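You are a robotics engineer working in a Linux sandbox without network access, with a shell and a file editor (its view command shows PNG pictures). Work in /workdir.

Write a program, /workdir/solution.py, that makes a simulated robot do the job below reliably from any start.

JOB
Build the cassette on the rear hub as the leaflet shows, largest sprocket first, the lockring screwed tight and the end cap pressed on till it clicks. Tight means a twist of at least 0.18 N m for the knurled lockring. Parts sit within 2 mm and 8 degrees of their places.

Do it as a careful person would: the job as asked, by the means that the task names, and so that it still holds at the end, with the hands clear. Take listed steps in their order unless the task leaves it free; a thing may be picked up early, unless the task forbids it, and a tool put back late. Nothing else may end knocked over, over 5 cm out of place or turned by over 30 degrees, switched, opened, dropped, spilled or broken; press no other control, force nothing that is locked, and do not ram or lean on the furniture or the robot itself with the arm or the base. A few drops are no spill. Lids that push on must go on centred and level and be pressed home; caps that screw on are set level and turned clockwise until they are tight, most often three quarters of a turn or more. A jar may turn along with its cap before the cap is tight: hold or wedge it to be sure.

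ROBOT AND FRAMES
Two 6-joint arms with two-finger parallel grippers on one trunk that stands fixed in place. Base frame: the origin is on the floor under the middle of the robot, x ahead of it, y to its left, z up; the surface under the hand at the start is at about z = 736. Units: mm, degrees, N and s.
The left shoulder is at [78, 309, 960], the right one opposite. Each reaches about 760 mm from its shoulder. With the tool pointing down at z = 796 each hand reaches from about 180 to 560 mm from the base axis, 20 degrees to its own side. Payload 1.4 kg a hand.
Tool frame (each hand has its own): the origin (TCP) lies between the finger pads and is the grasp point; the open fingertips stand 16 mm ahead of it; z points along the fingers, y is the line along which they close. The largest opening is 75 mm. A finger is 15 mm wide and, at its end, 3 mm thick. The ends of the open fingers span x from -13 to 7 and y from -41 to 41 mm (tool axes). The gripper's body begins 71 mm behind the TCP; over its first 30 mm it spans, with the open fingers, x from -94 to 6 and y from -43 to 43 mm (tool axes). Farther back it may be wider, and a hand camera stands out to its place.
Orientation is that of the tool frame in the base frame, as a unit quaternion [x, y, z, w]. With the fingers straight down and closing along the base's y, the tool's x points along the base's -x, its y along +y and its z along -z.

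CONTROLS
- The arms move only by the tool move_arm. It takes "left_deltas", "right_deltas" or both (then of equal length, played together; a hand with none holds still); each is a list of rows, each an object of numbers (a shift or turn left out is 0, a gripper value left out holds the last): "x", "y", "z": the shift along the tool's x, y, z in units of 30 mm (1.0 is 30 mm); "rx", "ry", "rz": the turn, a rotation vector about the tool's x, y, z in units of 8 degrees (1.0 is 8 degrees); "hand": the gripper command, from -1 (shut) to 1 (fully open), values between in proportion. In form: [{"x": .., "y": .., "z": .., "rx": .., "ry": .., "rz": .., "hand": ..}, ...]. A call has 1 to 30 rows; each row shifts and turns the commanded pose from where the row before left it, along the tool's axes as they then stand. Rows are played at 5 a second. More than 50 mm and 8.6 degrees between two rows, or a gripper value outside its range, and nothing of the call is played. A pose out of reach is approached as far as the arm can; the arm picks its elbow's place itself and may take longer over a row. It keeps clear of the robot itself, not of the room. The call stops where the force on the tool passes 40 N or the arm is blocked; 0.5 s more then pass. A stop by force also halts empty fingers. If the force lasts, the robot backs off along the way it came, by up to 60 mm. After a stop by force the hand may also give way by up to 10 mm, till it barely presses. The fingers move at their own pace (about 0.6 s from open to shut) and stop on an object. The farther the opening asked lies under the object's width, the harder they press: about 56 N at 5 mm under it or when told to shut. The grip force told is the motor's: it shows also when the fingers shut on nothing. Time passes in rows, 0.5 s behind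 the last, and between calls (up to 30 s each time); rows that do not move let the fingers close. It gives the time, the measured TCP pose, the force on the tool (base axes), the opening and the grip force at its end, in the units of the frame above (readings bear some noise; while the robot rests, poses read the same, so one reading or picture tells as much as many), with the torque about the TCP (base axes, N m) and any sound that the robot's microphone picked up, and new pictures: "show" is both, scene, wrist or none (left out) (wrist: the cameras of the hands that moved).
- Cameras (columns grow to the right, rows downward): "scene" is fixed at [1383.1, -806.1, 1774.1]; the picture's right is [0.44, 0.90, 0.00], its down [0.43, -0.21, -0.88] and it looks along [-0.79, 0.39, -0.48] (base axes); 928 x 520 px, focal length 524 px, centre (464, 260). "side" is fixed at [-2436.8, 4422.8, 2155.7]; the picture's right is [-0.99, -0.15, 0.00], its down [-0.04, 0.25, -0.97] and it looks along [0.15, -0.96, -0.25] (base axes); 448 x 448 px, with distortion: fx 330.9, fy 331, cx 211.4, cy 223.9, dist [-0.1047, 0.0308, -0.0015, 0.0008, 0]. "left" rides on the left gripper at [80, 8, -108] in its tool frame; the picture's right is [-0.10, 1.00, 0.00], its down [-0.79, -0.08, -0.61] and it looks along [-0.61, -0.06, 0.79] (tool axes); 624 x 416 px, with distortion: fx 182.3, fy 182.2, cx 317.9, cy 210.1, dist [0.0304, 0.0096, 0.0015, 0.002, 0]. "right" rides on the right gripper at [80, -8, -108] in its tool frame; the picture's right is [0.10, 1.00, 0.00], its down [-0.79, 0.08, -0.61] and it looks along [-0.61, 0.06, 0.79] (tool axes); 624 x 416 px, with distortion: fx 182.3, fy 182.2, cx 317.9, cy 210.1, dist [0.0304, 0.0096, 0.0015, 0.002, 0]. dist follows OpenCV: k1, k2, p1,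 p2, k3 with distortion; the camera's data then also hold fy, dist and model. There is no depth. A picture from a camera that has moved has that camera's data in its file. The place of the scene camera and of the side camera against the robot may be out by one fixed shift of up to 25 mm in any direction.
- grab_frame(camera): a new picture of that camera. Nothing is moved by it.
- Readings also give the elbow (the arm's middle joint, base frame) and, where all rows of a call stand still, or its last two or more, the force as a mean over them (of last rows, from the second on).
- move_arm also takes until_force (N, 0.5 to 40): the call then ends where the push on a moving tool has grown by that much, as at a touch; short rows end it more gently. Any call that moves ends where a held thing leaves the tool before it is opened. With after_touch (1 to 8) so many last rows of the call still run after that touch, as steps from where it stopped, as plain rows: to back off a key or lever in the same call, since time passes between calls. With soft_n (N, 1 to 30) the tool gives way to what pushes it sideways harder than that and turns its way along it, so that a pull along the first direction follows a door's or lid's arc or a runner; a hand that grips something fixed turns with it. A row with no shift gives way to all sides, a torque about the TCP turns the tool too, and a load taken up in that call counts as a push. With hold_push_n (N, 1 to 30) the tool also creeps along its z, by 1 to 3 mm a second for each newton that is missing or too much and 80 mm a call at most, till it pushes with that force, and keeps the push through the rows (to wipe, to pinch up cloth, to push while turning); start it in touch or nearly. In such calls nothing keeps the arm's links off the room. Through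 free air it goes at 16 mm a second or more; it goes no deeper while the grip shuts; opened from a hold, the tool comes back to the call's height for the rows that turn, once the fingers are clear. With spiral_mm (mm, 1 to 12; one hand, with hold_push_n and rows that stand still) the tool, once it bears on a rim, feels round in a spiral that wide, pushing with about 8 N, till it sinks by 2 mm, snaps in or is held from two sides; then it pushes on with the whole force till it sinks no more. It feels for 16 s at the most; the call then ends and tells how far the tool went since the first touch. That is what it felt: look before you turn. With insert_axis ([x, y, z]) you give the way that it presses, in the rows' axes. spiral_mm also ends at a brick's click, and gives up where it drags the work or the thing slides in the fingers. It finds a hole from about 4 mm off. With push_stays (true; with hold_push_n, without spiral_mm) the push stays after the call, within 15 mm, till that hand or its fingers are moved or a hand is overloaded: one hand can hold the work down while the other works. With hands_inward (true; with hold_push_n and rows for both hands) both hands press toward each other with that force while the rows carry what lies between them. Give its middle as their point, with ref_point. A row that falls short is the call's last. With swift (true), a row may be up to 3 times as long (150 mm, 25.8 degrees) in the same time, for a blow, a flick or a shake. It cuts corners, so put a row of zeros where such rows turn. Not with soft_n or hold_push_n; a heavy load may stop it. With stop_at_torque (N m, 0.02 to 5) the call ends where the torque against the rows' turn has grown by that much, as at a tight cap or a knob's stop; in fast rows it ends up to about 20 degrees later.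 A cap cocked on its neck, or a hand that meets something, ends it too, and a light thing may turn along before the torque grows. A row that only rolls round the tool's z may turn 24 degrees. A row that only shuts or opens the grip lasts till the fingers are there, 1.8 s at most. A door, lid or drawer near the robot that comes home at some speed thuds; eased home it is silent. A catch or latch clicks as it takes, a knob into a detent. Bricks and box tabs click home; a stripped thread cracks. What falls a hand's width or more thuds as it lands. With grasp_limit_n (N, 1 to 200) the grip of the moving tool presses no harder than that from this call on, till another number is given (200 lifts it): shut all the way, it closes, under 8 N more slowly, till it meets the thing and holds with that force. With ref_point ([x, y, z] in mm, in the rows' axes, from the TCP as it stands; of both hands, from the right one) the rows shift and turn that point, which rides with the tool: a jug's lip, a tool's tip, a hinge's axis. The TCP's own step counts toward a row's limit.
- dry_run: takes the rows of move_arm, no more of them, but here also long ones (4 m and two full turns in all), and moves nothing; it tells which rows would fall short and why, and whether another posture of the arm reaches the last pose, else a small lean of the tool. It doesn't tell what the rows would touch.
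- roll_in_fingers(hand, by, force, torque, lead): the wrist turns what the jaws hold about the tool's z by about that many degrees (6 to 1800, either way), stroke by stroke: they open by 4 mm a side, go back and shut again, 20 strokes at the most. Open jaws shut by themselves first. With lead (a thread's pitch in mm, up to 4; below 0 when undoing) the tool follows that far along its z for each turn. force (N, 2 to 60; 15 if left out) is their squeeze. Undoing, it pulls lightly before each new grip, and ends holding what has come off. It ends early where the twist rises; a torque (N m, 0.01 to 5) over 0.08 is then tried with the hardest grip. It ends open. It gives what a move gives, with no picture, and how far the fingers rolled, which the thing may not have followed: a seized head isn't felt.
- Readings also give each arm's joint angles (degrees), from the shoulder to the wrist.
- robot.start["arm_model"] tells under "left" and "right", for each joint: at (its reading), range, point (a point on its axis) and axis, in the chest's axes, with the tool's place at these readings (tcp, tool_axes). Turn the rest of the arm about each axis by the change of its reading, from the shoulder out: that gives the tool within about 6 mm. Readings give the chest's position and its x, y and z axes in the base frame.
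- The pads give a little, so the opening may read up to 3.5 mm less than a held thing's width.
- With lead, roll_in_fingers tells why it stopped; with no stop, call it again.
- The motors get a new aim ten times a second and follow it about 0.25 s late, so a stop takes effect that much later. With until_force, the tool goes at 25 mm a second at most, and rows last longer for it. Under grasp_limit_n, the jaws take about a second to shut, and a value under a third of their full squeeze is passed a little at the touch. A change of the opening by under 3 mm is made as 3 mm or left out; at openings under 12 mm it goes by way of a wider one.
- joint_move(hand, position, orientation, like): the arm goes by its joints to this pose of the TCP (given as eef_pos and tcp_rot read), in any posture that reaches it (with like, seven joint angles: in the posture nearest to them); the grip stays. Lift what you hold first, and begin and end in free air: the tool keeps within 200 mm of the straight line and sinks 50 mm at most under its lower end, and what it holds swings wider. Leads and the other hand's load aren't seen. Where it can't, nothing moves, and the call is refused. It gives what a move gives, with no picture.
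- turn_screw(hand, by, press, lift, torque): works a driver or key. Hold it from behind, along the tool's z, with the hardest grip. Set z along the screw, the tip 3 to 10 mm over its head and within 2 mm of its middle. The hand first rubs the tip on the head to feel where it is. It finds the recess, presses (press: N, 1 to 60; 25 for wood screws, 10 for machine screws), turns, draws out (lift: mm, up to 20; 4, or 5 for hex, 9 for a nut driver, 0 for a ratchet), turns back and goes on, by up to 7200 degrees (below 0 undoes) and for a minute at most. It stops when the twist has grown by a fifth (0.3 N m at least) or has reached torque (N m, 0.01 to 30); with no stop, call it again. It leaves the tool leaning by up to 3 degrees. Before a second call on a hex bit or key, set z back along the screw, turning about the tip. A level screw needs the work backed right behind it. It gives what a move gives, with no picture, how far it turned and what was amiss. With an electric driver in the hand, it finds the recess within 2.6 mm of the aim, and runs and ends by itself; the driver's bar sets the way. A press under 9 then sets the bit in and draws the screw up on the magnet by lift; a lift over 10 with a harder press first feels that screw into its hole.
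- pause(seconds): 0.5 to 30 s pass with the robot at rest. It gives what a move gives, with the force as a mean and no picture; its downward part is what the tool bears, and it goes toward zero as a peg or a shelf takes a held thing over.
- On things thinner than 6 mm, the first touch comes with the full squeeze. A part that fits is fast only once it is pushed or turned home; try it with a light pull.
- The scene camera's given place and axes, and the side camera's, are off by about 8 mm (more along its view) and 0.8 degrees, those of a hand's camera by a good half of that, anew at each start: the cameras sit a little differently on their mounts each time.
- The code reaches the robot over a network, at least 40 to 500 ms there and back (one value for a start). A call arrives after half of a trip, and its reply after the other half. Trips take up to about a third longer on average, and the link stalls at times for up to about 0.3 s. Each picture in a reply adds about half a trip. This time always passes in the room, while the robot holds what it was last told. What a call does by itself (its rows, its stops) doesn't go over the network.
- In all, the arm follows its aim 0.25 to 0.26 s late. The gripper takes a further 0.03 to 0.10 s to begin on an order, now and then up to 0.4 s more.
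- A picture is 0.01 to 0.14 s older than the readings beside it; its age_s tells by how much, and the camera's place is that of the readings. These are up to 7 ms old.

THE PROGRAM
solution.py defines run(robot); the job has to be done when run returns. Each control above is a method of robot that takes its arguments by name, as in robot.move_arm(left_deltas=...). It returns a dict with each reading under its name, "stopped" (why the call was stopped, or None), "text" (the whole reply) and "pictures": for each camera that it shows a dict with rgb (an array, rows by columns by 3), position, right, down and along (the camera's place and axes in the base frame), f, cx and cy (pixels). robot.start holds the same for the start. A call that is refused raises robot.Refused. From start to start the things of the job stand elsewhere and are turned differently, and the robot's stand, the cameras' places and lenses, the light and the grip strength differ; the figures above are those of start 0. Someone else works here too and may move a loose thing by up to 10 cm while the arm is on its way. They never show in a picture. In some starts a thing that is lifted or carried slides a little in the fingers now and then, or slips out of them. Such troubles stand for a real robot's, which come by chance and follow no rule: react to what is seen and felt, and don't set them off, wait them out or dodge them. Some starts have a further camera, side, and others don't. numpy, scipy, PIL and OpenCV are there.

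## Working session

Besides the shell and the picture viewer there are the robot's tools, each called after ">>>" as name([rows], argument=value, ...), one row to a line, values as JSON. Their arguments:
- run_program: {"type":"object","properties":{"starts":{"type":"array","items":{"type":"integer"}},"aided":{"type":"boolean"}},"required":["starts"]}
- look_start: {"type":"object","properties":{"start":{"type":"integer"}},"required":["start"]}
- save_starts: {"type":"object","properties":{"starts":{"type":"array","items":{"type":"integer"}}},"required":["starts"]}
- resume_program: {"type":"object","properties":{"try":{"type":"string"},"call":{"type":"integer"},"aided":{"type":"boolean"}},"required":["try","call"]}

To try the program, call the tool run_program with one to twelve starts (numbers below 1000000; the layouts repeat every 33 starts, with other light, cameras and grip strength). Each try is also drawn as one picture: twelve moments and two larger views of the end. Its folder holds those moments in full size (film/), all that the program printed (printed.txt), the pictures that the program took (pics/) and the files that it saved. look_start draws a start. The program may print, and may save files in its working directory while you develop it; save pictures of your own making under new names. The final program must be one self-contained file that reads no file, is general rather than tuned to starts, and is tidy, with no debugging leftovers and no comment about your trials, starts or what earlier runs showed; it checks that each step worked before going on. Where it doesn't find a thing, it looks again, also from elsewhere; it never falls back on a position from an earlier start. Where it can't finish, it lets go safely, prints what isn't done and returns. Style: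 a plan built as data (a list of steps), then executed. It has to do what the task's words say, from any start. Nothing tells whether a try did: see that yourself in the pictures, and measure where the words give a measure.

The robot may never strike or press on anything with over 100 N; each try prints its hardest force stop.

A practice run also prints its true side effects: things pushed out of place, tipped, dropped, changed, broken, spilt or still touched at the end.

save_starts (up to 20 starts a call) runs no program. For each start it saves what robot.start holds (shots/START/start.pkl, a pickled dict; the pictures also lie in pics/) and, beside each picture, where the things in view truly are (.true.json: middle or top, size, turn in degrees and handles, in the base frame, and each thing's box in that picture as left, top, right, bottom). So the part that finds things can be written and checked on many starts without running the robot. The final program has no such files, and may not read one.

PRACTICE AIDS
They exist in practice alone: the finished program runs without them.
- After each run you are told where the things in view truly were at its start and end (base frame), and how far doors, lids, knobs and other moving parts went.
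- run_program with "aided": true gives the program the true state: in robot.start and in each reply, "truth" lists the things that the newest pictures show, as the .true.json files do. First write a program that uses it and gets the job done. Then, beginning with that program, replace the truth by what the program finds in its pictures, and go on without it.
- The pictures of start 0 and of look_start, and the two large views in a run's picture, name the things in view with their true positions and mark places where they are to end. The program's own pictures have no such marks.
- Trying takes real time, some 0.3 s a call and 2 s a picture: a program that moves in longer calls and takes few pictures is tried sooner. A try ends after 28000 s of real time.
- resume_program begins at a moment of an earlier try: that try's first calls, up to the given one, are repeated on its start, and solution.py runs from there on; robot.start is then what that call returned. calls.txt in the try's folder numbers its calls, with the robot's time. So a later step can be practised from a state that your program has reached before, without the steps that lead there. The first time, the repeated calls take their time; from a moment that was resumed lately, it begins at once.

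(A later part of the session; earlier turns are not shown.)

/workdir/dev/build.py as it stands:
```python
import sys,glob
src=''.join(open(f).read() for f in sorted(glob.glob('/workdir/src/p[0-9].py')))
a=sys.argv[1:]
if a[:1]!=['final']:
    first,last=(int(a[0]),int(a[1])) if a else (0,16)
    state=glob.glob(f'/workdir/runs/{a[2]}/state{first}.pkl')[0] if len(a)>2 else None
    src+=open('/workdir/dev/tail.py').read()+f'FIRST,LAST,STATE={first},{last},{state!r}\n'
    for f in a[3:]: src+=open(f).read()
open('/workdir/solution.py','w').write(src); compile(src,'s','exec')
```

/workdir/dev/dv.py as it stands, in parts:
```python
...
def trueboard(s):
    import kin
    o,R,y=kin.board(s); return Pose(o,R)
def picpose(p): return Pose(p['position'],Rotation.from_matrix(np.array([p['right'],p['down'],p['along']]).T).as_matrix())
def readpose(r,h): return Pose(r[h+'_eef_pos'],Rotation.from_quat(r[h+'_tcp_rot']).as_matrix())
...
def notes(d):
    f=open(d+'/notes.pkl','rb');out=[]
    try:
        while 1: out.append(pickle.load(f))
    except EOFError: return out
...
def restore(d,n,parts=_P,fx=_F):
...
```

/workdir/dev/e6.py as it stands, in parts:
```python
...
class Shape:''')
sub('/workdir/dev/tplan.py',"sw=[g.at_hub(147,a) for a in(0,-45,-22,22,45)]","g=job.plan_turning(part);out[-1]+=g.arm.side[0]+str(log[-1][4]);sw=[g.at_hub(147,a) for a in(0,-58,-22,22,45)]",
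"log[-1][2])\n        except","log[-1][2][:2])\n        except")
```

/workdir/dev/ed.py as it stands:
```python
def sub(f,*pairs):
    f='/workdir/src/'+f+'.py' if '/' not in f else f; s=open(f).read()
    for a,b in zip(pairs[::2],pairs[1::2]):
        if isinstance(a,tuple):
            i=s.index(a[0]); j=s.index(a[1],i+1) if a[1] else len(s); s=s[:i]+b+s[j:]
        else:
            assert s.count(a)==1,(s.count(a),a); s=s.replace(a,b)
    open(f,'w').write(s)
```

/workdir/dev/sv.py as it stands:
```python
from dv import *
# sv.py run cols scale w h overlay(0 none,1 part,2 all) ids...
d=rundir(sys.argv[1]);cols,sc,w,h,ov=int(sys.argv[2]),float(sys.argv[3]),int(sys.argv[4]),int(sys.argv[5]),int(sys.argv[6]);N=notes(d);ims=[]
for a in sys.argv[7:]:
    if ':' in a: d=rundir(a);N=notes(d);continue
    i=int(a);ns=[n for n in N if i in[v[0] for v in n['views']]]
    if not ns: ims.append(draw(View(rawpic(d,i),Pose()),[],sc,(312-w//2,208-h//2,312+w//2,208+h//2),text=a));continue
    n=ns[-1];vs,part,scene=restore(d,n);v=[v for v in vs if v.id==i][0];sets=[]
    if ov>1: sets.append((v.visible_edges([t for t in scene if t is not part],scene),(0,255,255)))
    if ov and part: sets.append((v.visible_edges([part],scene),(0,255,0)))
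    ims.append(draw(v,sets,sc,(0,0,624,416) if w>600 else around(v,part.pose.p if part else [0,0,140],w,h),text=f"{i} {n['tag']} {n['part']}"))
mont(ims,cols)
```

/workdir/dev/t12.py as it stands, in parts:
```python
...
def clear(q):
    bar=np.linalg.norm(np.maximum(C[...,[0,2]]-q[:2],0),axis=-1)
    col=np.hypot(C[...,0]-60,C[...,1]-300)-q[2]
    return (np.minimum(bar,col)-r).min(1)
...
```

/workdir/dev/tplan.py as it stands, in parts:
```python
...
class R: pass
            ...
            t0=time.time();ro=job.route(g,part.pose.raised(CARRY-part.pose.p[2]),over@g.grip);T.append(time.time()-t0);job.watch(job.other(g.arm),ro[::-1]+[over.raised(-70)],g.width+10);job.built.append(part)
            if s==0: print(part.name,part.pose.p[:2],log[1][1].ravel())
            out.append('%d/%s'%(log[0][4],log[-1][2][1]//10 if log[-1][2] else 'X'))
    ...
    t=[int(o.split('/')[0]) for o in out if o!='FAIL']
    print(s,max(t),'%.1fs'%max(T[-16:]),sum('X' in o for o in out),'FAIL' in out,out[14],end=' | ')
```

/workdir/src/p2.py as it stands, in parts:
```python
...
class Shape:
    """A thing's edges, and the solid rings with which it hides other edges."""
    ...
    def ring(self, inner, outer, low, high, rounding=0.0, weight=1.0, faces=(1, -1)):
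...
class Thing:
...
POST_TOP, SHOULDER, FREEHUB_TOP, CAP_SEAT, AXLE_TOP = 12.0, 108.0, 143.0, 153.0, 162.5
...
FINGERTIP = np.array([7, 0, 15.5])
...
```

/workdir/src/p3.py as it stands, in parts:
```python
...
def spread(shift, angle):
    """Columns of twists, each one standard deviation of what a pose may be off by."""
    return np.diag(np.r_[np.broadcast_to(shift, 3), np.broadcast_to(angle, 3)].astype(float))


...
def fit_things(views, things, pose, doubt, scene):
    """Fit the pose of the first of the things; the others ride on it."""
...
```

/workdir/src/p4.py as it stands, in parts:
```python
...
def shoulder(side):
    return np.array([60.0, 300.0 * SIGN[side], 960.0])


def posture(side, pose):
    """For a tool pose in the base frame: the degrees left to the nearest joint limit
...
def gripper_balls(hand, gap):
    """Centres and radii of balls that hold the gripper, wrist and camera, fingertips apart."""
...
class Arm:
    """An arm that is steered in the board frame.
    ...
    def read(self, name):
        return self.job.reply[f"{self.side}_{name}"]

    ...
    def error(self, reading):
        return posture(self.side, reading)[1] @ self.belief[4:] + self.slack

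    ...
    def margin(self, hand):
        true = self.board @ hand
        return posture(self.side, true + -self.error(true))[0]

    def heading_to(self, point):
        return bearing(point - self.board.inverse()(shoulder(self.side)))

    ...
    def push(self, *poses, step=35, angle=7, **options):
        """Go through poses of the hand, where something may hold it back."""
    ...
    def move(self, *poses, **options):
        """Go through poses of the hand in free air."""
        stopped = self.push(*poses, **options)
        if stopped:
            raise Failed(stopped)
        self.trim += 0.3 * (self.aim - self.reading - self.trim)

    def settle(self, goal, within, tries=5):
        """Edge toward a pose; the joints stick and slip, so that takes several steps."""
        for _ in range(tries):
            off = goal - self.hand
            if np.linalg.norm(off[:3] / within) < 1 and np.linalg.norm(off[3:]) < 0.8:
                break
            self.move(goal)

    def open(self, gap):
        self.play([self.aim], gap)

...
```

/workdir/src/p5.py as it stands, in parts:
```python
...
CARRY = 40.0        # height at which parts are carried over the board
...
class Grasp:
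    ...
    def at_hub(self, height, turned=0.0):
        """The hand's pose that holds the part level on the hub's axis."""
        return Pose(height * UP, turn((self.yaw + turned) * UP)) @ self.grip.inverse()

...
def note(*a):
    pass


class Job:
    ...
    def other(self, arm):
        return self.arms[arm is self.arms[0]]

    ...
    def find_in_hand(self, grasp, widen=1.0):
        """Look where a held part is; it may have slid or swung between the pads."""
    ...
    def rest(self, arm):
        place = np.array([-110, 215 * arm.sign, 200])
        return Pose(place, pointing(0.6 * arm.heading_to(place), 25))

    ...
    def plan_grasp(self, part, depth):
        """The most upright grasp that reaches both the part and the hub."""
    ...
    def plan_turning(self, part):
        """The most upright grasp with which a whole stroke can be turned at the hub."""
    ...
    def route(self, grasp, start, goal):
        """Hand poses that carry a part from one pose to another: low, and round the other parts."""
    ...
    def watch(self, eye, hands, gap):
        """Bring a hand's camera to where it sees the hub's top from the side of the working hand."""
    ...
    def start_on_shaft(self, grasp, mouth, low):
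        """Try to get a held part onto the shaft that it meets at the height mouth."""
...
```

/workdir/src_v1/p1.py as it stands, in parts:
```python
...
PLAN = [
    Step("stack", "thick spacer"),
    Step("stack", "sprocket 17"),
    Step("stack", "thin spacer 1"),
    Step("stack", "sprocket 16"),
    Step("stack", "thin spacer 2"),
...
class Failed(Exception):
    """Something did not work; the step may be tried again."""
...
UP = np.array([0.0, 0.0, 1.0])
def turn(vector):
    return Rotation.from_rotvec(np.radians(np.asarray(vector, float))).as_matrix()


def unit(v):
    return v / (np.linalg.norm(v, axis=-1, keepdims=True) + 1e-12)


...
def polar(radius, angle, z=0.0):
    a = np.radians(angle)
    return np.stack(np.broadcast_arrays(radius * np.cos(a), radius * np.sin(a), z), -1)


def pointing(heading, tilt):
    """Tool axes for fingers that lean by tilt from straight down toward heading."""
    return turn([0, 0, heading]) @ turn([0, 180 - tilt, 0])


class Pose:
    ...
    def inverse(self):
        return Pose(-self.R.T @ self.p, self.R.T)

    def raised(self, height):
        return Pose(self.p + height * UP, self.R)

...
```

```bash
cd /workdir/dev && export OMP_NUM_THREADS=1 && rm -rf ../src_v2 && cp -r ../src ../src_v2 && python - <<'E'
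from ed import sub
sub('p4','''FULL_GAP = 75.0
''','''CROSSBAR, COLUMN = np.array([158, np.inf, 843]), 37.0   # the trunk's front top edge; an arm's foot
FULL_GAP = 75.0
''',
('    def margin(self, hand):','    def heading_to'),'''    def margin(self, hand):
        """The degrees left to a joint's limit or the millimetres to the trunk, whichever are fewer."""
        true = self.board @ hand
        reading = true + -self.error(true)
        centres, radii = gripper_balls(reading, FULL_GAP)
        trunk = np.minimum(np.linalg.norm(np.maximum(centres - CROSSBAR, 0), axis=1),
                           np.hypot(*(centres - shoulder(self.side))[:, :2].T) - COLUMN)
        return min(posture(self.side, reading)[0], (trunk - radii).min())

''',
'''            if reply["stopped"]:
                self.aim = self.reading
                break
        return reply["stopped"]
''','''            if reply["stopped"]:
                self.aim = self.reading
                return reply["stopped"]
            if "out of reach" in reply["text"]:
                self.aim = self.reading + self.trim
                return f"the {self.side} arm does not reach"
        return None
''')
sub('p5','TILTS = range(15, 56, 5)','TILTS = sorted(range(0, 56, 5), key=lambda tilt: abs(tilt - 16))',
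('    def at_hub(self, height','    def arc'),'''    def at_hub(self, height, turned=0.0, ahead=0.0, aside=0.0, dip=0.0):
        """The hand's pose that holds the part on the hub's axis, or off it with its near side dipped."""
        level = Pose(height * UP, turn((self.yaw + turned) * UP))
        across = (level @ self.grip.inverse()).R[:, 1]
        return (level + np.r_[ahead * np.cross(across, UP) + aside * across, -dip * across]) @ self.grip.inverse()

''',
('    def rest(self, arm):','    def room'),'''    def rest(self, arm):
        for x in range(-110, 0, 15):
            place = np.array([x, 215 * arm.sign, 200])
            pose = Pose(place, pointing(0.6 * arm.heading_to(place), 25))
            if arm.margin(pose) > 35:
                break
        return pose

''',
'cost = tilt + (off / 9)','cost = abs(tilt - 15) + (off / 9)',
('    def start_on_shaft','    def let_go'),'''    def start_on_shaft(self, grasp, mouth, low):
        """Try to get a held part onto the shaft that it meets at the height mouth.

        A flat part is dipped and weaves ahead until its near side hooks on; then it is levelled.
        """
        arm, part = grasp.arm, grasp.part
        back, dip = (3, 7) if part.flat else (0, 0)
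        arm.move(grasp.at_hub(mouth + 5, 0, -back, 0, dip), step=15)
        for _ in range(4):
            hover = grasp.at_hub(mouth + 4, 0, -back, 0, dip)
            arm.settle(hover, (0.7, 0.7, 2))
            wanted = hover @ grasp.grip
            self.find_in_hand(grasp)
            if np.hypot(*(part.pose - wanted)[:2]) < 1 and abs(grasp.turned) < 1:
                break
        weave = [grasp.at_hub(mouth - 2, 1.5 * np.sin(1.6 * i), back * (i / 8 - 1), 1.3 * np.sin(i), dip)
                 for i in range(13)]
        for attempt in range(3):
            circle = [grasp.at_hub(low - 0.5, 2 * np.sin(1.6 * i), *polar(1.5, 60 * i)[:2]) for i in range(12)]
            arm.push(*(circle if attempt else weave * part.flat), grasp.at_hub(low - 0.5), step=2, angle=3.5)
            self.find_in_hand(grasp)
            note("entry", attempt, part.pose.p, low)
            if grasp.height < max(mouth - 2.3, low + 0.6) and np.hypot(*part.pose.p[:2]) < 2:
                return True
        return False

    def thread(self, grasp, mouth, release):
        """Put a held part on the shaft, and bring it down to the height release."""
        yaw, low = grasp.yaw, max(release, mouth - 4)
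        for offset in (0, 0, 3, -3):
            grasp.yaw = yaw + offset
            if self.start_on_shaft(grasp, mouth, low):
                if release < low:
                    grasp.arm.push(grasp.at_hub(release), step=4, until_force=15)
                return
        raise Failed(f"the {grasp.part.name} does not go on")

''',
'flat, still = part.height < 5, np.zeros(3)','flat, still = part.flat, np.zeros(3)',
'''        self.thread(grasp, FREEHUB_TOP, self.top + max(0, depth - part.height / 2 - 3 * bool(part.teeth)))
''','''        fingertips = -grasp.grip.inverse()(FINGERTIP)[2]
        self.thread(grasp, FREEHUB_TOP, self.top + max(0, fingertips - 3 * bool(part.teeth)))
''')
sub('p2','''radius, height, teeth

''','''radius, height, teeth
        self.flat = height < 5

''')
E
python - <<'E'
import re
s=open('tplan.py').read()
s=s.replace("print(s,max(t)","print(s,[int(job.rest(a).p[0]) for a in job.arms],min(t),max(t)").replace("if s==0: print","if s==99: print").replace(",out[14],end"," ,end")
open('tplan.py','w').write(s)
E
python tplan.py
```

```text
0 [-110, -110] 25 30 0.3s 0 False | 1 [-110, -110] 20 30 0.4s 0 False | 2 [-110, -110] 15 30 1.1s 0 False | 3 [-110, -110] 15 35 1.1s 0 False | 4 [-110, -110] 20 40 0.1s 0 False | 5 [-95, -110] 10 25 1.1s 0 False | 6 [-110, -110] 10 35 1.1s 0 False | 7 [-95, -110] 10 25 1.1s 0 False | 8 [-110, -110] 25 30 0.4s 0 False | 9 [-110, -110] 15 35 1.1s 0 False | 10 [-110, -110] 15 35 0.4s 0 False | 11 [-110, -110] 15 30 0.4s 0 False | 12 [-110, -110] 15 40 1.1s 0 False | 13 [-110, -110] 20 40 0.1s 0 False | 14 [-110, -110] 15 35 1.2s 0 False | 15 [-110, -110] 15 45 1.1s 0 False | 16 [-110, -110] 15 30 0.9s 0 False | 17 [-110, -110] 20 35 0.4s 0 False | 18 [-110, -110] 20 30 0.4s 0 False | 19 [-110, -110] 20 25 0.4s 0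 False | 20 [-110, -110] 15 25 1.0s 0 False | 21 [-110, -110] 15 25 0.4s 0 False | 22 [-110, -110] 15 25 1.1s 0 False | 23 [-95, -110] 10 25 1.2s 0 False | 24 [-110, -110] 30 35 0.3s 0 False | 25 [-110, -110] 25 25 0.4s 0 False | 26 [-80, -110] 15 20 1.0s 1 False | 27 [-95, -110] 10 20 1.1s 0 False | 28 [-110, -110] 20 35 0.1s 0 False | 29 [-110, -110] 15 30 1.1s 0 False | 30 [-110, -110] 25 40 0.1s 0 False | 31 [-110, -110] 20 30 0.5s 0 False | 32 [-110, -110] 20 25 0.3s 0 False | 
```

```bash
cd /workdir/dev && export OMP_NUM_THREADS=1 && cat > tplan.py <<'E'
from dv import *
class R: pass
log=[];T=[]
import dv; dv.note=lambda *a: log.append(a)
Arm.move=lambda self,*p,**k: None
B=[trueboard(s) for s in range(33)];print('yaw',min(b.yaw for b in B),max(b.yaw for b in B),'z',min(b.p[2] for b in B),max(b.p[2] for b in B))
def one(b):
    r=R();r.start=pickle.load(open(f'/workdir/shots/0/start.pkl','rb'));job=Job(r)
    for a in job.arms: a.belief[:4]=b;a.mount=readpose(r.start,a.side).inverse()@picpose(r.start["pictures"][a.side])
    out=[];fail=[]
    for st in PLAN:
        part=job.parts[st.part];log.clear()
        try:
            g=job.plan_grasp(part,5);over=g.at_hub(AXLE_TOP+24)
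            ro=job.route(g,part.pose.raised(CARRY-part.pose.p[2]),over@g.grip);job.watch(job.other(g.arm),ro[::-1]+[over.raised(-70)],g.width+10)
            out.append((log[0][4],not log[-1][2]))
            if st.part=='lockring': job.plan_turning(part)
        except Failed as e: fail.append(str(e)[10:])
        job.built.append(part)
    return f"{b} {min(o[0] for o in out)}-{max(o[0] for o in out)} X{sum(o[1] for o in out)} {fail or ''}"
from multiprocessing import Pool
print(*Pool().map(one,[(x,y,z,w) for x,z in((355,745),(370,760),(540,745)) for y in(-120,20,165) for w in(-8,8)]),sep=' | ')
E
python tplan.py; nproc
```

```text
yaw -5.960128693459641 6.899083567890657 z 742.5699999999999 761.5699999999999
(355, -120, 745, -8) 5-25 X1 ['take the thin spacer 2', 'take the thin spacer 6'] | (355, -120, 745, 8) 5-30 X1 ['take the sprocket 16', 'take the sprocket 11'] | (355, 20, 745, -8) 10-15 X0 ['take the thin spacer 1', 'take the thin spacer 2', 'take the thin spacer 6'] | (355, 20, 745, 8) 10-15 X1 ['take the sprocket 16', 'take the sprocket 11'] | (355, 165, 745, -8) 0-45 X0 ['take the thin spacer 2', 'take the thin spacer 6'] | (355, 165, 745, 8) 0-30 X0 ['take the sprocket 16'] | (370, -120, 760, -8) 5-25 X0  | (370, -120, 760, 8) 10-25 X0 ['take the sprocket 16'] | (370, 20, 760, -8) 10-15 X0 ['take the thin spacer 2'] | (370, 20, 760, 8) 15-15 X1 ['take the sprocket 16'] | (370, 165, 760, -8) 10-35 X0 ['take the thin spacer 2'] | (370, 165, 760, 8) 5-35 X0  | (540, -120, 745, -8) 20-50 X0  | (540, -120, 745, 8) 20-50 X0  | (540, 20, 745, -8) 30-35 X0  | (540, 20, 745, 8) 30-35 X0  | (540, 165, 745, -8) 20-55 X0  | (540, 165, 745, 8) 20-55 X0 
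1
```

```bash
cd /workdir/dev && export OMP_NUM_THREADS=1 && python - <<'E'
from ed import sub
sub('p5','abs(off) < 50','abs(off) < 100')
E
sed -i 's/((355,745),(370,760),(540,745))/((350,745),(365,760))/' tplan.py && time python tplan.py
cat > x_th.py <<'E'

_rng=np.random.default_rng();_bias=[None]
_push=Arm.push
def _p(self,*poses,**k):
    if _bias[0] is not None and k.get('angle')==3.5: poses=[p+_bias[0] for p in poses]
    return _push(self,*poses,**k)
Arm.push=_p
_th=Job.thread
def _t(self,grasp,mouth,release):
    for i in range(5):
        y=grasp.at_hub(0).R[:,1];b=_rng.uniform(-1,1,2)*[1.5,0.9]
        _bias[0]=np.r_[b[0]*np.cross(y,UP)+b[1]*y,0,0,0];note('bias',b)
        note('trial',grasp.part.name,self.start_on_shaft(grasp,mouth,max(release,mouth-4)));_bias[0]=None
        grasp.arm.push(grasp.at_hub(mouth+5),step=3)
    _th(self,grasp,mouth,release)
Job.thread=_t
E
python build.py 0 4 && cat x_th.py >> ../solution.py
```

```text
yaw -5.960128693459641 6.899083567890657 z 742.5699999999999 761.5699999999999
(350, -120, 745, -8) 5-25 X1 ['take the thin spacer 2', 'take the thin spacer 6'] | (350, -120, 745, 8) 5-50 X1 ['take the sprocket 16'] | (350, 20, 745, -8) 10-50 X0 ['take the thin spacer 2', 'take the thin spacer 6'] | (350, 20, 745, 8) 10-40 X0 ['take the sprocket 16', 'take the sprocket 11'] | (350, 165, 745, -8) 0-55 X0 ['take the thin spacer 2'] | (350, 165, 745, 8) 0-30 X0 ['take the sprocket 16'] | (365, -120, 760, -8) 5-25 X0  | (365, -120, 760, 8) 10-30 X0 ['take the sprocket 16'] | (365, 20, 760, -8) 10-40 X0 ['take the thin spacer 2'] | (365, 20, 760, 8) 15-15 X1 ['take the sprocket 16'] | (365, 165, 760, -8) 10-55 X0  | (365, 165, 760, 8) 5-35 X0 
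real	0m20.606s
user	0m38.522s
sys	0m1.427s
```

>>> run_program(starts=[48,39,23,57], aided=true)

```text
start 48: the program ran to its end; ended at 492 s after 448 calls; force stops 0; side effects: cassette hub is still touched; cassette spacer0 is still touched; picture: runs/020_start48/film.png
truly, at the start (base frame, mm): thick spacer middle [506.0, -68.0, 773.0], turned -84.0 degrees; seventeen tooth sprocket middle [557.0, 424.0, 772.0], turned -53.0 degrees; thin spacer middle [403.0, 1.0, 773.0], turned -84.0 degrees; sixteen tooth sprocket middle [366.0, 405.0, 772.0], turned -76.0 degrees; thin spacer middle [411.0, -78.0, 773.0], turned -84.0 degrees; fifteen tooth sprocket middle [471.0, 325.0, 772.0], turned -99.0 degrees; thin spacer middle [420.0, -158.0, 773.0], turned -84.0 degrees; fourteen tooth sprocket middle [385.0, 226.0, 772.0], turned -122.0 degrees; thin spacer middle [514.0, -148.0, 773.0], turned -84.0 degrees; thirteen tooth sprocket middle [576.0, 245.0, 772.0], turned -145.0 degrees; thin spacer middle [609.0, -138.0, 773.0], turned -84.0 degrees; twelve tooth sprocket middle [462.0, 415.0, 772.0], turned -168.0 degrees; thin spacer middle [600.0, -59.0, 773.0], turned -84.0 degrees; eleven tooth sprocket middle [376.0, 315.0, 772.0], turned 169.0 degrees; knurled lockring middle [498.0, 11.0, 773.0], turned 6.0 degrees; axle end cap middle [592.0, 21.0, 774.0], turned 6.0 degrees
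truly, at the end (base frame, mm): thick spacer middle [496.0, 126.0, 869.0], turned -69.0 degrees; seventeen tooth sprocket middle [496.0, 126.0, 872.0], turned -84.0 degrees; thin spacer middle [501.0, 126.0, 904.0], turned -88.0 degrees; sixteen tooth sprocket middle [367.0, 405.0, 772.0], turned -76.0 degrees; fifteen tooth sprocket middle [471.0, 325.0, 772.0], turned -99.0 degrees; fourteen tooth sprocket middle [385.0, 226.0, 772.0], turned -122.0 degrees; thirteen tooth sprocket middle [576.0, 245.0, 772.0], turned -145.0 degrees; twelve tooth sprocket middle [462.0, 415.0, 772.0], turned -168.0 degrees; eleven tooth sprocket middle [376.0, 315.0, 772.0], turned 169.0 degrees; knurled lockring middle [498.0, 11.0, 773.0], turned 6.0 degrees; axle end cap middle [592.0, 21.0, 774.0], turned 6.0 degrees; freehub stand middle [496.0, 127.0, 840.0], turned -84.0 degrees; cassette kit board middle [486.0, 126.0, 771.0], turned -84.0 degrees; cassette leaflet middle [795.0, 202.0, 880.0], turned -96.0 degrees; blue t-shirt middle [626.0, 641.0, 778.0], its own corners (two of the hem, then the upper outer ends) [[549.0, 626.0, 748.0], [620.0, 643.0, 748.0], [687.0, 545.0, 748.0], [565.0, 710.0, 748.0]], the middle of its top edge [713.0, 625.0, 752.0], 20% lying open

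start 39: the program ran to its end; ended at 519 s after 492 calls; force stops 0; side effects: none; picture: runs/020_start39/film.png
truly, at the start (base frame, mm): thick spacer middle [382.0, -51.0, 758.0], turned -84.0 degrees; seventeen tooth sprocket middle [434.0, 442.0, 757.0], turned -53.0 degrees; thin spacer middle [279.0, 19.0, 758.0], turned -84.0 degrees; sixteen tooth sprocket middle [243.0, 422.0, 757.0], turned -76.0 degrees; thin spacer middle [288.0, -61.0, 758.0], turned -84.0 degrees; fifteen tooth sprocket middle [348.0, 343.0, 757.0], turned -99.0 degrees; thin spacer middle [296.0, -140.0, 758.0], turned -84.0 degrees; fourteen tooth sprocket middle [261.0, 243.0, 757.0], turned -122.0 degrees; thin spacer middle [390.0, -131.0, 758.0], turned -84.0 degrees; thirteen tooth sprocket middle [452.0, 263.0, 757.0], turned -145.0 degrees; thin spacer middle [485.0, -121.0, 758.0], turned -84.0 degrees; twelve tooth sprocket middle [338.0, 432.0, 757.0], turned -168.0 degrees; thin spacer middle [477.0, -41.0, 758.0], turned -84.0 degrees; eleven tooth sprocket middle [252.0, 333.0, 757.0], turned 169.0 degrees; knurled lockring middle [374.0, 29.0, 759.0], turned 6.0 degrees; axle end cap middle [468.0, 38.0, 759.0], turned 6.0 degrees
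truly, at the end (base frame, mm): seventeen tooth sprocket middle [372.0, 144.0, 857.0], turned -84.0 degrees; sixteen tooth sprocket middle [372.0, 144.0, 862.0], turned -144.0 degrees; thin spacer middle [288.0, -61.0, 758.0], turned -84.0 degrees; fifteen tooth sprocket middle [348.0, 343.0, 757.0], turned -99.0 degrees; thin spacer middle [296.0, -140.0, 758.0], turned -84.0 degrees; fourteen tooth sprocket middle [261.0, 243.0, 757.0], turned -122.0 degrees; thin spacer middle [391.0, -131.0, 758.0], turned -84.0 degrees; thirteen tooth sprocket middle [452.0, 263.0, 757.0], turned -145.0 degrees; thin spacer middle [485.0, -121.0, 758.0], turned -84.0 degrees; twelve tooth sprocket middle [338.0, 432.0, 757.0], turned -168.0 degrees; thin spacer middle [477.0, -41.0, 758.0], turned -84.0 degrees; eleven tooth sprocket middle [252.0, 333.0, 757.0], turned 169.0 degrees; knurled lockring middle [374.0, 29.0, 759.0], turned 6.0 degrees; axle end cap middle [469.0, 38.0, 759.0], turned 6.0 degrees; freehub stand middle [372.0, 144.0, 826.0], turned -84.0 degrees; cassette kit board middle [362.0, 143.0, 756.0], turned -84.0 degrees

start 23: the program ran to its end; ended at 435 s after 365 calls; force stops 0; side effects: none; picture: runs/020_start23/film.png
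truly, at the start (base frame, mm): thick spacer middle [413.0, -123.0, 768.0], turned -86.0 degrees; seventeen tooth sprocket middle [483.0, 368.0, 766.0], turned -55.0 degrees; thin spacer middle [313.0, -49.0, 767.0], turned -86.0 degrees; sixteen tooth sprocket middle [291.0, 355.0, 766.0], turned -78.0 degrees; thin spacer middle [318.0, -129.0, 767.0], turned -86.0 degrees; fifteen tooth sprocket middle [393.0, 272.0, 766.0], turned -101.0 degrees; thin spacer middle [323.0, -209.0, 767.0], turned -86.0 degrees; fourteen tooth sprocket middle [303.0, 176.0, 766.0], turned -124.0 degrees; thin spacer middle [418.0, -203.0, 767.0], turned -86.0 degrees; thirteen tooth sprocket middle [494.0, 188.0, 766.0], turned -147.0 degrees; thin spacer middle [513.0, -196.0, 767.0], turned -86.0 degrees; twelve tooth sprocket middle [387.0, 361.0, 766.0], turned -170.0 degrees; thin spacer middle [508.0, -117.0, 767.0], turned -86.0 degrees; eleven tooth sprocket middle [297.0, 265.0, 766.0], turned 167.0 degrees; knurled lockring middle [408.0, -43.0, 768.0], turned 4.0 degrees; axle end cap middle [502.0, -37.0, 768.0], turned 4.0 degrees
truly, at the end (base frame, mm): seventeen tooth sprocket middle [410.0, 72.0, 867.0], turned -86.0 degrees; sixteen tooth sprocket middle [410.0, 72.0, 872.0], turned -147.0 degrees; thin spacer middle [318.0, -129.0, 767.0], turned -86.0 degrees; fifteen tooth sprocket middle [393.0, 272.0, 766.0], turned -101.0 degrees; thin spacer middle [323.0, -209.0, 767.0], turned -86.0 degrees; fourteen tooth sprocket middle [303.0, 176.0, 766.0], turned -124.0 degrees; thin spacer middle [418.0, -203.0, 767.0], turned -86.0 degrees; thirteen tooth sprocket middle [495.0, 188.0, 766.0], turned -147.0 degrees; thin spacer middle [513.0, -196.0, 767.0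], turned -86.0 degrees; twelve tooth sprocket middle [387.0, 362.0, 766.0], turned -170.0 degrees; thin spacer middle [508.0, -117.0, 767.0], turned -86.0 degrees; eleven tooth sprocket middle [297.0, 265.0, 766.0], turned 167.0 degrees; knurled lockring middle [408.0, -43.0, 768.0], turned 4.0 degrees; axle end cap middle [502.0, -37.0, 768.0], turned 4.0 degrees; freehub stand middle [410.0, 72.0, 835.0], turned -86.0 degrees; cassette kit board middle [400.0, 72.0, 765.0], turned -86.0 degrees

start 57: the program ran to its end; ended at 271 s after 188 calls; force stops 0; side effects: cassette thick is still touched; picture: runs/020_start57/film.png
truly, at the start (base frame, mm): thick spacer middle [499.0, -177.0, 767.0], turned -95.0 degrees; seventeen tooth sprocket middle [641.0, 298.0, 766.0], turned -64.0 degrees; thin spacer middle [411.0, -89.0, 767.0], turned -95.0 degrees; sixteen tooth sprocket middle [449.0, 314.0, 766.0], turned -87.0 degrees; thin spacer middle [405.0, -169.0, 767.0], turned -95.0 degrees; fifteen tooth sprocket middle [538.0, 217.0, 766.0], turned -110.0 degrees; thin spacer middle [398.0, -249.0, 767.0], turned -95.0 degrees; fourteen tooth sprocket middle [435.0, 135.0, 766.0], turned -133.0 degrees; thin spacer middle [493.0, -256.0, 767.0], turned -95.0 degrees; thirteen tooth sprocket middle [626.0, 119.0, 766.0], turned -156.0 degrees; thin spacer middle [588.0, -264.0, 767.0], turned -95.0 degrees; twelve tooth sprocket middle [545.0, 306.0, 766.0], turned -179.0 degrees; thin spacer middle [594.0, -184.0, 767.0], turned -95.0 degrees; eleven tooth sprocket middle [442.0, 224.0, 766.0], turned 158.0 degrees; knurled lockring middle [506.0, -97.0, 768.0], turned -5.0 degrees; axle end cap middle [601.0, -105.0, 768.0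], turned -5.0 degrees
truly, at the end (base frame, mm): thick spacer middle [530.0, 17.0, 899.0], turned -80.0 degrees; seventeen tooth sprocket middle [641.0, 298.0, 766.0], turned -64.0 degrees; thin spacer middle [411.0, -89.0, 767.0], turned -95.0 degrees; sixteen tooth sprocket middle [449.0, 314.0, 766.0], turned -87.0 degrees; thin spacer middle [405.0, -169.0, 767.0], turned -95.0 degrees; fifteen tooth sprocket middle [538.0, 217.0, 766.0], turned -110.0 degrees; thin spacer middle [398.0, -249.0, 767.0], turned -95.0 degrees; fourteen tooth sprocket middle [435.0, 135.0, 766.0], turned -133.0 degrees; thin spacer middle [493.0, -256.0, 767.0], turned -95.0 degrees; thirteen tooth sprocket middle [626.0, 119.0, 766.0], turned -156.0 degrees; thin spacer middle [588.0, -264.0, 767.0], turned -95.0 degrees; twelve tooth sprocket middle [545.0, 306.0, 766.0], turned -179.0 degrees; thin spacer middle [594.0, -184.0, 767.0], turned -95.0 degrees; eleven tooth sprocket middle [442.0, 224.0, 766.0], turned 158.0 degrees; knurled lockring middle [506.0, -97.0, 768.0], turned -5.0 degrees; axle end cap middle [601.0, -105.0, 768.0], turned -5.0 degrees
```

```bash
cd /workdir/dev && cat > en.py <<'E'
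import sys,glob,re
for d in sorted(glob.glob('/workdir/runs/%03d_*'%int(sys.argv[1]))):
    o=d[14:];n=0
    for l in open(d+'/log.txt'):
        if l.startswith('grasp'): o+=' | '+l[6:].strip().replace('sprocket ','T').replace(' spacer','').replace(' tilt ','')+': '
        if l.startswith('entry'): n=int(l.split()[1]);o+='.' if n==0 else '';last=n;o+=str(n) if n else ''
        if l.startswith('trial'): o+='' if 'True' in l else 'F'
    print(o)
E
python en.py 20; awk '/== step 0/,0' ../runs/020_start57/log.txt | grep -v "^look\|^entry\| 1r " | cut -c1-130 | sed -n 10,62p
```

```text
020_start23 | thick right20: ..1..1.1.1 | T17 left15: ...1.12.. | thin 1 right20: .1.1.1.1.1.1 | T16 left10: ......1
020_start39 | thick right30: .12F..12F..12F. | T17 left15: ......1 | thin 1 right30: ..12F.12F.12F.12F.12. | T16 left5: .12F.12F.12.1.1.12.
020_start48 | thick right45: .12F.12F.12F.12F.12F.12.12.12.1 | T17 left15: ..1.1.1.1.1 | thin 1 right45: .1.12F.12F.12F.12F.12.12.12.12
020_start57 | thick right35: .1.12F.1.12F.12F.12.12.12.12
closed 39.60 41.00 55.00 [-0.1 0.1 0.3 -0.0 -0.0 -0.0]
   c20 t29 r 3r  p[496.4 -176.6 783.3] F[0.6 -0.1 -1.4] M[0.01, -0.02, 0.03] g39.6/55  
   c21 t34 r 17r  p[523.2 16.5 951.1] F[-4.8 -4.2 -1.6] M[0.01, -0.01, 0.04] g39.6/55  
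   c24 t37 r 0r {'seconds': 0.5} p[523.2 16.5 951.1] F[-4.3 -4.3 -1.2] M[0.03, 0.0, 0.01] g39.6/55  
held thick spacer (#9,#11) 0.72 0.72 [-0.3 -0.2 183.5 0.5 0.1] -0.00 slip [0.4 0.0 -0.2 -0.4 -0.0 0.3]
bias [-1.4 0.0]
   c26 t40 r 5r  p[519.7 14.5 911.4] F[5.0 2.7 -0.3] M[-0.06, 0.02, 0.02] g39.6/55  
held thick spacer (#12,#13) 0.68 0.69 [-2.4 -1.8 145.4 4.5 -5.5] -0.00 slip [-0.1 0.0 0.2 -0.0 -0.1 0.0]
   c32 t49 r 17r  p[523.2 18.1 910.0] F[-5.7 -4.8 -1.2] M[0.02, 0.04, -0.01] g39.6/55  
held thick spacer (#14,#15) 0.66 0.69 [-0.4 0.9 142.8 0.2 -0.9] -0.00 slip [0.0 0.2 -0.1 0.1 0.0 -0.1]
   c35 t54 r 13r  p[523.3 16.8 907.1] F[6.2 5.1 0.8] M[-0.03, 0.05, -0.01] g39.6/55  
held thick spacer (#16,#17) 0.68 0.68 [-1.2 0.5 138.5 0.0 -0.5] -0.00 slip [0.4 0.8 -0.1 0.0 0.1 -0.0]
trial thick spacer True
   c38 t57 r 4r  p[525.9 16.5 919.4] F[-3.3 -2.7 -1.2] M[0.0, -0.06, -0.03] g39.6/55  
bias [0.7 -0.1]
held thick spacer (#18,#19) 0.69 0.68 [-3.5 -1.7 147.0 4.1 -5.8] -0.00 slip [-0.2 -0.6 0.1 0.1 -0.2 -0.1]
held thick spacer (#20,#21) 0.67 0.67 [-2.9 -1.8 147.5 4.2 -6.0] -0.00 slip [-0.1 -0.0 0.0 0.1 -0.1 -0.1]
   c47 t70 r 18r  p[527.4 16.8 910.2] F[-6.5 -4.5 -1.1] M[0.03, -0.03, 0.02] g39.6/56  
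held thick spacer (#22,#23) 0.66 0.66 [3.0 1.0 143.0 0.7 -0.5] -0.00 slip [-0.1 -0.1 0.0 0.1 0.1 -0.1]
   c50 t75 r 14r  p[527.9 17.9 910.3] F[4.2 2.7 4.7] M[-0.1, 0.08, -0.01] g39.6/55  
held thick spacer (#24,#25) 0.66 0.68 [3.9 1.9 142.8 0.6 -0.6] -0.00 slip [-0.0 0.1 0.0 0.0 0.3 -0.0]
   c53 t80 r 13r  p[525.6 17.3 909.9] F[-3.5 -2.7 -0.2] M[0.04, -0.04, -0.02] g39.6/55  
held thick spacer (#26,#27) 0.62 0.66 [-0.1 2.3 142.3 -0.4 2.6] -0.00 slip [0.5 0.7 -0.1 -0.8 3.0 0.5]
trial thick spacer False
   c56 t83 r 4r  p[524.0 14.8 914.4] F[5.7 3.6 0.9] M[-0.03, 0.05, -0.03] g39.6/55  
bias [-1.0 0.3]
held thick spacer (#28,#29) 0.66 0.69 [-1.6 -3.1 147.6 4.7 -6.8] -0.00 slip [-0.4 -0.7 0.1 0.6 -1.3 -0.6]
held thick spacer (#30,#31) 0.70 0.70 [-3.5 -2.9 145.5 4.1 -5.2] -0.00 slip [-0.0 -0.3 0.0 0.1 0.0 -0.1]
held thick spacer (#32,#33) 0.68 0.68 [-2.2 -1.9 147.6 4.2 -5.6] -0.00 slip [0.2 -0.0 -0.3 0.1 0.1 -0.1]
   c74 t106 r 18r  p[523.4 17.3 908.2] F[-6.1 -4.9 -1.1] M[0.06, -0.02, 0.02] g39.6/54  
held thick spacer (#34,#35) 0.64 0.67 [-0.6 0.7 140.9 0.1 0.1] -0.00 slip [0.2 0.6 0.1 -0.1 0.9 0.1]
   c77 t111 r 13r  p[523.5 16.1 906.2] F[7.3 4.2 0.8] M[-0.06, 0.03, -0.04] g39.6/55  
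held thick spacer (#36,#37) 0.65 0.65 [-1.1 0.3 138.2 0.2 -0.2] -0.00 slip [0.0 -0.1 -0.4 0.0 -0.1 -0.0]
trial thick spacer True
   c80 t114 r 4r  p[524.8 15.9 914.4] F[0.5 -0.7 -2.0] M[-0.02, -0.06, -0.04] g39.6/55  
bias [0.0 0.4]
   c81 t115 r 2r  p[520.5 13.4 914.4] F[5.1 3.6 0.3] M[-0.04, 0.09, -0.01] g39.6/55  
held thick spacer (#38,#39) 0.69 0.69 [-3.6 -1.6 147.2 4.6 -5.2] -0.00 slip [-0.1 -0.4 0.2 0.0 -0.2 -0.0]
held thick spacer (#40,#41) 0.69 0.70 [-1.7 -2.0 147.5 4.6 -5.9] -0.00 slip [-0.1 0.1 0.2 0.0 -0.2 -0.0]
   c90 t127 r 18r  p[525.3 16.9 909.7] F[-4.7 -3.7 -0.3] M[0.06, -0.05, 0.02] g39.6/54  
held thick spacer (#42,#43) 0.68 0.67 [0.9 1.1 142.9 0.5 -0.9] -0.00 slip [-0.1 -0.0 -0.1 0.0 -0.0 -0.0]
   c93 t132 r 13r  p[524.9 16.2 908.7] F[1.8 1.4 2.6] M[-0.01, 0.04, -0.06] g39.6/55  
held thick spacer (#44,#45) 0.59 0.65 [0.1 0.6 141.7 -0.8 1.8] -0.00 slip [0.4 0.6 -0.2 -0.3 2.4 0.2]
   c96 t137 r 13r  p[525.2 16.0 907.9] F[-5.6 -4.4 -0.6] M[0.01, -0.02, 0.01] g39.6/55  
held thick spacer (#46,#47) 0.52 0.71 [-1.8 -0.9 142.3 -1.9 2.6] -0.00 slip [1.6 -0.4 -2.3 -0.1 3.9 0.1]
trial thick spacer False
   c99 t141 r 3r  p[526.4 15.8 912.2] F[4.5 2.5 0.0] M[-0.01, 0.04, 0.02] g39.6/55  
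bias [-1.2 0.3]
held thick spacer (#48,#49) 0.69 0.70 [-2.7 -2.3 146.1 4.5 -5.6] -0.00 slip [-0.0 0.2 -0.1 0.0 -0.3 -0.0]
   c103 t148 r 17r  p[528.1 16.8 909.4] F[-5.3 -3.0 -0.8] M[0.07, -0.1, 0.05] g39.6/55  
held thick spacer (#50,#51) 0.72 0.71 [1.8 0.9 144.1 0.7 -1.3] -0.00 slip [-0.1 0.1 0.2 0.0 0.0 -0.0]
   c106 t153 r 13r  p[528.9 16.7 909.2] F[-4.2 -2.6 0.4] M[0.06, -0.04, 0.01] g39.6/55  
held thick spacer (#52,#53) 0.70 0.69 [3.6 -0.0 144.0 0.8 -1.3] -0.00 slip [-0.1 -0.1 0.1 -0.0 -0.0 0.0]
```

```bash
cd /workdir/dev && export OMP_NUM_THREADS=1 && cat > t13.py <<'E'
from dv import *
rows=[]
for d in sorted(glob.glob('/workdir/runs/018_*')):
    N=[n for n in notes(d) if n['tag']=='held'];seen=set()
    for a,b in zip(N,N[1:]):
        k=a['part']
        if k!=b['part'] or k in seen or k in('lockring','end cap'): continue
        pa,pb=a['poses'][k][0],b['poses'][k][0];side='left' if 'spro' in k else 'right';h=a['hands'][side];hb=b['hands'][side]
        if 143.8<pa[2]<150 and np.hypot(*pa[:2])<0.8 and h[0][2]-hb[0][2]>1.2 and pb[2]<144:
            seen.add(k);y=h[1][:,1];u=np.cross(y,UP);tilt=np.degrees(np.arccos(-h[1][2,2]))
            piv=(Pose(*b['poses'][k])-Pose(*a['poses'][k]))[3:]@y
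            rows.append((int(d.split('start')[1]),k,tilt,pa@u,pa@y,pb@u,pb@y,pb[2],piv))
for kind in('spacer','sprocket'):
    R=[r for r in rows if kind in r[1] and r[1] not in('thin spacer 6','sprocket 11')];A=np.array([r[2:] for r in R]);ok=A[:,5]<141
    print(kind,len(A),ok.sum(),'ok mean',A[ok].mean(0),'sd',A[ok].std(0))
    for r,o in zip(R,ok):
        if not o: print('  ',r[0],r[1][-8:],np.array(r[2:]).round(1))
    for s in sorted({r[0] for r in R}):
        m=np.array([r[0]==s for r in R])&ok
        if m.any(): print(s,A[m][:,[0,3,4]].mean(0).round(1),end='; ')
    print()
E
python t13.py
```

```text
spacer 49 39 ok mean [ 24.65  -0.04  -0.14  -0.16  -0.   138.84   0.  ] sd [7.26 0.36 1.04 0.37 1.13 1.05 0.98]
   18 spacer 1 [ 29.7  -0.1  -0.5  -0.4   0.1 141.3  -0.5]
   25 spacer 3 [ 24.8  -0.2  -1.    1.2  -0.7 141.5  -0.1]
   26 spacer 1 [ 19.9   0.4   0.7  -0.8   0.2 142.4  -0.1]
   39 spacer 1 [ 30.3  -0.2  -0.9  -0.1   0.8 142.4  -0.1]
   46 k spacer [ 20.3   0.3   0.   -0.8  -0.6 141.   -0.1]
   46 spacer 1 [ 20.4   0.5  -0.3   0.   -0.2 143.    3.7]
   46 spacer 3 [ 19.9  -0.4  -1.   -0.8  -1.4 141.4  -0.2]
   48 k spacer [ 45.    0.2  -1.3  -0.5   0.3 141.9   3.2]
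   7 spacer 1 [ 20.1   0.1   0.    0.7   0.5 141.1  -0.3]
   7 spacer 5 [ 19.8  -0.4  -2.9   0.3  -3.  141.8  -0.2]
7 [19.9  0.3 -0.1]; 18 [29.9 -0.8  1.2]; 23 [20.2 -0.1 -0.7]; 25 [24.8 -0.3 -0.4]; 26 [19.9  0.2  0.5]; 39 [30.1 -0.3  1.4]; 42 [35.  -0.3  1.3]; 57 [35.1 -0.6  0.1]; 61 [14.7  0.2 -0.5]; 63 [19.5 -0.2 -1.4]; 
sprocket 52 45 ok mean [ 24.69   0.01   0.46  -0.01   0.35 139.39  -0.1 ] sd [9.91 0.3  1.08 0.2  0.84 1.08 0.24]
   25 ocket 17 [ 19.8  -0.    0.9  -0.2   0.9 143.   -0.4]
   25 ocket 14 [ 25.3   0.1   1.1   0.4   1.4 142.3  -0.1]
   25 ocket 12 [ 24.9  -0.4  -0.    0.1  -0.  141.9  -0.3]
   57 ocket 16 [ 30.2  -0.4   1.    0.2   0.2 142.7  -0.1]
   7 ocket 16 [ 16.3   0.1   0.5  -0.5  -0.1 142.4  -0.1]
   7 ocket 15 [ 14.8  -0.7   0.7   0.2   0.8 141.2  -0.1]
   7 ocket 12 [ 15.1   0.3  -0.1  -1.3   0.4 142.7  -0.4]
7 [15.3  0.1  1. ]; 18 [21.  -0.2  0.9]; 23 [15.6  0.1  0.4]; 25 [22.5  0.3  1. ]; 26 [15.2  0.1  1.2]; 39 [15.2  0.2  1.5]; 42 [15.1 -0.1 -0.1]; 46 [40.  -0.2  0.1]; 57 [30.  -0.1 -0.2]; 61 [34.8 -0.1 -0.4]; 63 [40.1 -0.   0.3]; 
```

```bash
cd /workdir/dev && export OMP_NUM_THREADS=1 && cat > t14.py <<'E'
from dv import *
axle=Thing(Shape().ring(0,7.5,FREEHUB_TOP-6,AXLE_TOP,0.9,faces=(1,)),Pose())
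for d in sorted(glob.glob('/workdir/runs/018_*')+glob.glob('/workdir/runs/020_*')):
    rows=[]
    for n in notes(d):
        k=n['part']
        if n['tag']!='held' or k in('lockring','end cap') or n['poses'][k][0][2]>140.5: continue
        vs,part,scene=restore(d,n);side='left' if 'spro' in k else 'right';y=unit(n['hands'][side][1][:,1]*[1,1,0]);u=np.cross(y,UP)
        others=[t for t in scene[1:]]+[Thing(Shape().ring(12.8,15,SHOULDER,FREEHUB_TOP,faces=()),Pose())]
        f=fit_things(vs,[axle],Pose(),spread((.7,.7,.7),0),others)
        h=fit_things(vs,[scene[0]],Pose(),spread((.7,.7,.7),0),scene)
        p=part.pose.p
        rows.append((side=='left',p@u,p@y,f.pose.p@u,f.pose.p@y,f.pose.p[2],h.pose.p@u,h.pose.p@y))
    A=np.array(rows).reshape(-1,8);o=d[14:].replace('_start',':')
    for m in(0,1):
        B=A[A[:,0]==m][:,1:]
        if len(B): o+=' | n%d part %s axle %s hub %s'%(len(B),B[:,:2].mean(0).round(1),B[:,2:5].mean(0).round(1),B[:,5:].mean(0).round(1))
    print(o)
E
python t14.py
```

```text
018:18 | n6 part [-0.6  0.1] axle [ 1.2  0.2 -0.1] hub [-0.  0.] | n6 part [-0.2  0. ] axle [ 0.5  0.  -0.2] hub [ 0.1 -0. ]
018:23 | n6 part [-0.1  0. ] axle [ 0.1 -0.1 -0.1] hub [0. 0.] | n5 part [ 0.2 -0. ] axle [ 0.6 -0.1 -0.3] hub [ 0.2 -0.1]
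018:25 | n7 part [-0.2 -0.5] axle [ 0.5 -0.1 -0.3] hub [0.  0.1] | n5 part [ 0.  -0.1] axle [ 0.6 -0.2 -0.1] hub [ 0.  -0.1]
018:26 | n4 part [ 0.2 -0.1] axle [ 0.3  0.1 -0.2] hub [0. 0.] | n3 part [0.1 0.1] axle [ 0.8 -0.  -0.6] hub [0. 0.]
018:39 | n2 part [-0.1  0.6] axle [ 0.8  0.  -0.3] hub [-0.1 -0. ] | n1 part [0.2 0.2] axle [-0.5 -0.2 -0.1] hub [ 0.1 -0. ]
018:42 | n5 part [-0.3  0.8] axle [ 1.3  0.  -2.1] hub [ 0.5 -0. ] | n5 part [-0.1 -0. ] axle [ 0.6 -0.1 -0.4] hub [ 0.1 -0. ]
018:46 | n5 part [-0.3 -0.5] axle [ 1.2  0.1 -0.6] hub [-0. -0.] | n4 part [-0.1 -0.1] axle [ 0.4  0.1 -1.7] hub [ 0.2 -0.1]
018:48 | n2 part [-0.4  2. ] axle [ 0.6  0.  -0.5] hub [-0. -0.]
018:57 | n4 part [-0.5  0.2] axle [ 1.3  0.1 -2. ] hub [ 0. -0.] | n5 part [ 0.  -0.1] axle [ 0.5 -0.  -3.8] hub [ 0.1 -0.1]
018:61 | n6 part [0.2 0. ] axle [ 0.2 -0.  -0.3] hub [-0. -0.] | n5 part [-0.1  0.1] axle [ 1.3 -0.1 -0.4] hub [ 0.1 -0.1]
018:63 | n6 part [-0.2 -0.3] axle [ 0.5  0.  -0.6] hub [0.3 0. ] | n5 part [-0.1 -0.1] axle [ 1.4  0.  -1.2] hub [ 0.2 -0. ]
018:7 | n5 part [ 0.4 -0.1] axle [ 0.6  0.1 -0.2] hub [0.2 0.1] | n5 part [ 0.2 -0. ] axle [ 0.5 -0.  -0.4] hub [0.1 0.2]
020:23 | n11 part [0. 0.] axle [ 0.5  0.  -0.4] hub [0. 0.] | n12 part [ 0.3 -0.1] axle [ 0.4 -0.1 -0.4] hub [0.1 0. ]
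020:39 | n8 part [-1.3  0.3] axle [ 0.8  0.1 -0.1] hub [-0.1 -0. ] | n10 part [ 0.3 -0. ] axle [-0.1 -0.1  0.1] hub [-0.   0.1]
020:48 | n3 part [-0.4  1.4] axle [ 0.1  0.5 -0.6] hub [-0.1  0. ] | n5 part [0.1 0. ] axle [ 0.2  0.  -0.3] hub [0. 0.]
020:57 | n5 part [-2.2  0.9] axle [ 1.4  0.1 -0.7] hub [ 0. -0.]
```

```bash
cd /workdir/dev && export OMP_NUM_THREADS=1 && for s in 48 57 39; do grep "^held.*spacer" ../runs/020_start$s/log.txt | awk -F'[][]' '{split($2,a," "); if (a[3]<140.5) print}' | cut -c1-120 | head -5; echo; done
```

```text
held thick spacer (#43,#44) 0.72 0.72 [-1.8 1.1 139.9 -0.0 0.0] -0.00 slip [-0.1 0.2 -0.1 -0.1 0.2 0.1]
held thick spacer (#83,#84) 0.72 0.72 [-1.1 1.0 135.9 0.5 0.3] -0.00 slip [0.1 0.0 -0.2 0.0 0.0 -0.0]
held thin spacer 1 (#147,#148) 0.66 0.67 [-0.6 0.4 140.4 0.3 0.2] 0.00 slip [0.2 -0.1 -0.2 -0.1 0.2 0.1]

held thick spacer (#16,#17) 0.68 0.68 [-1.2 0.5 138.5 0.0 -0.5] -0.00 slip [0.4 0.8 -0.1 0.0 0.1 -0.0]
held thick spacer (#36,#37) 0.65 0.65 [-1.1 0.3 138.2 0.2 -0.2] -0.00 slip [0.0 -0.1 -0.4 0.0 -0.1 -0.0]
held thick spacer (#76,#77) 0.72 0.75 [-2.9 -1.1 140.3 0.5 0.6] -0.00 slip [0.5 -0.4 -0.9 -0.0 0.2 0.0]
held thick spacer (#78,#79) 0.75 0.73 [-3.2 -1.8 137.0 0.1 0.8] -0.00 slip [0.3 -0.4 -0.6 -0.1 -0.1 0.1]
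held thick spacer (#80,#81) 0.75 0.75 [-2.9 -1.7 138.3 -0.4 1.0] -0.00 slip [-0.0 -0.1 0.3 -0.0 0.2 0.0]

held thick spacer (#21,#22) 0.72 0.73 [-0.4 0.5 139.3 0.3 -0.2] -0.00 slip [0.0 -0.5 -0.0 -0.0 0.2 0.0]
held thick spacer (#35,#36) 0.73 0.74 [-1.0 1.0 140.1 0.1 0.0] -0.00 slip [0.3 0.0 -0.2 -0.1 0.2 0.1]
held thick spacer (#51,#52) 0.75 0.75 [-0.9 0.6 139.6 0.7 -0.1] -0.00 slip [-0.0 -0.0 0.1 -0.0 -0.1 0.0]
held thin spacer 1 (#99,#100) 0.68 0.68 [-0.4 0.2 139.3 0.3 -0.2] 0.00 slip [0.5 0.7 -0.2 -0.1 -0.0 0.0]
held thin spacer 1 (#137,#138) 0.63 0.69 [-2.1 -2.9 137.9 -3.2 2.6] 0.00 slip [-1.2 -0.6 -2.0 0.1 2.9 -0.1]
```

```bash
cd /workdir/dev && export OMP_NUM_THREADS=1 && python sv.py 20:48 4 5 84 100 2 43 44 83 84 20:57 16 17 78 79
```

```text
(no output)
```

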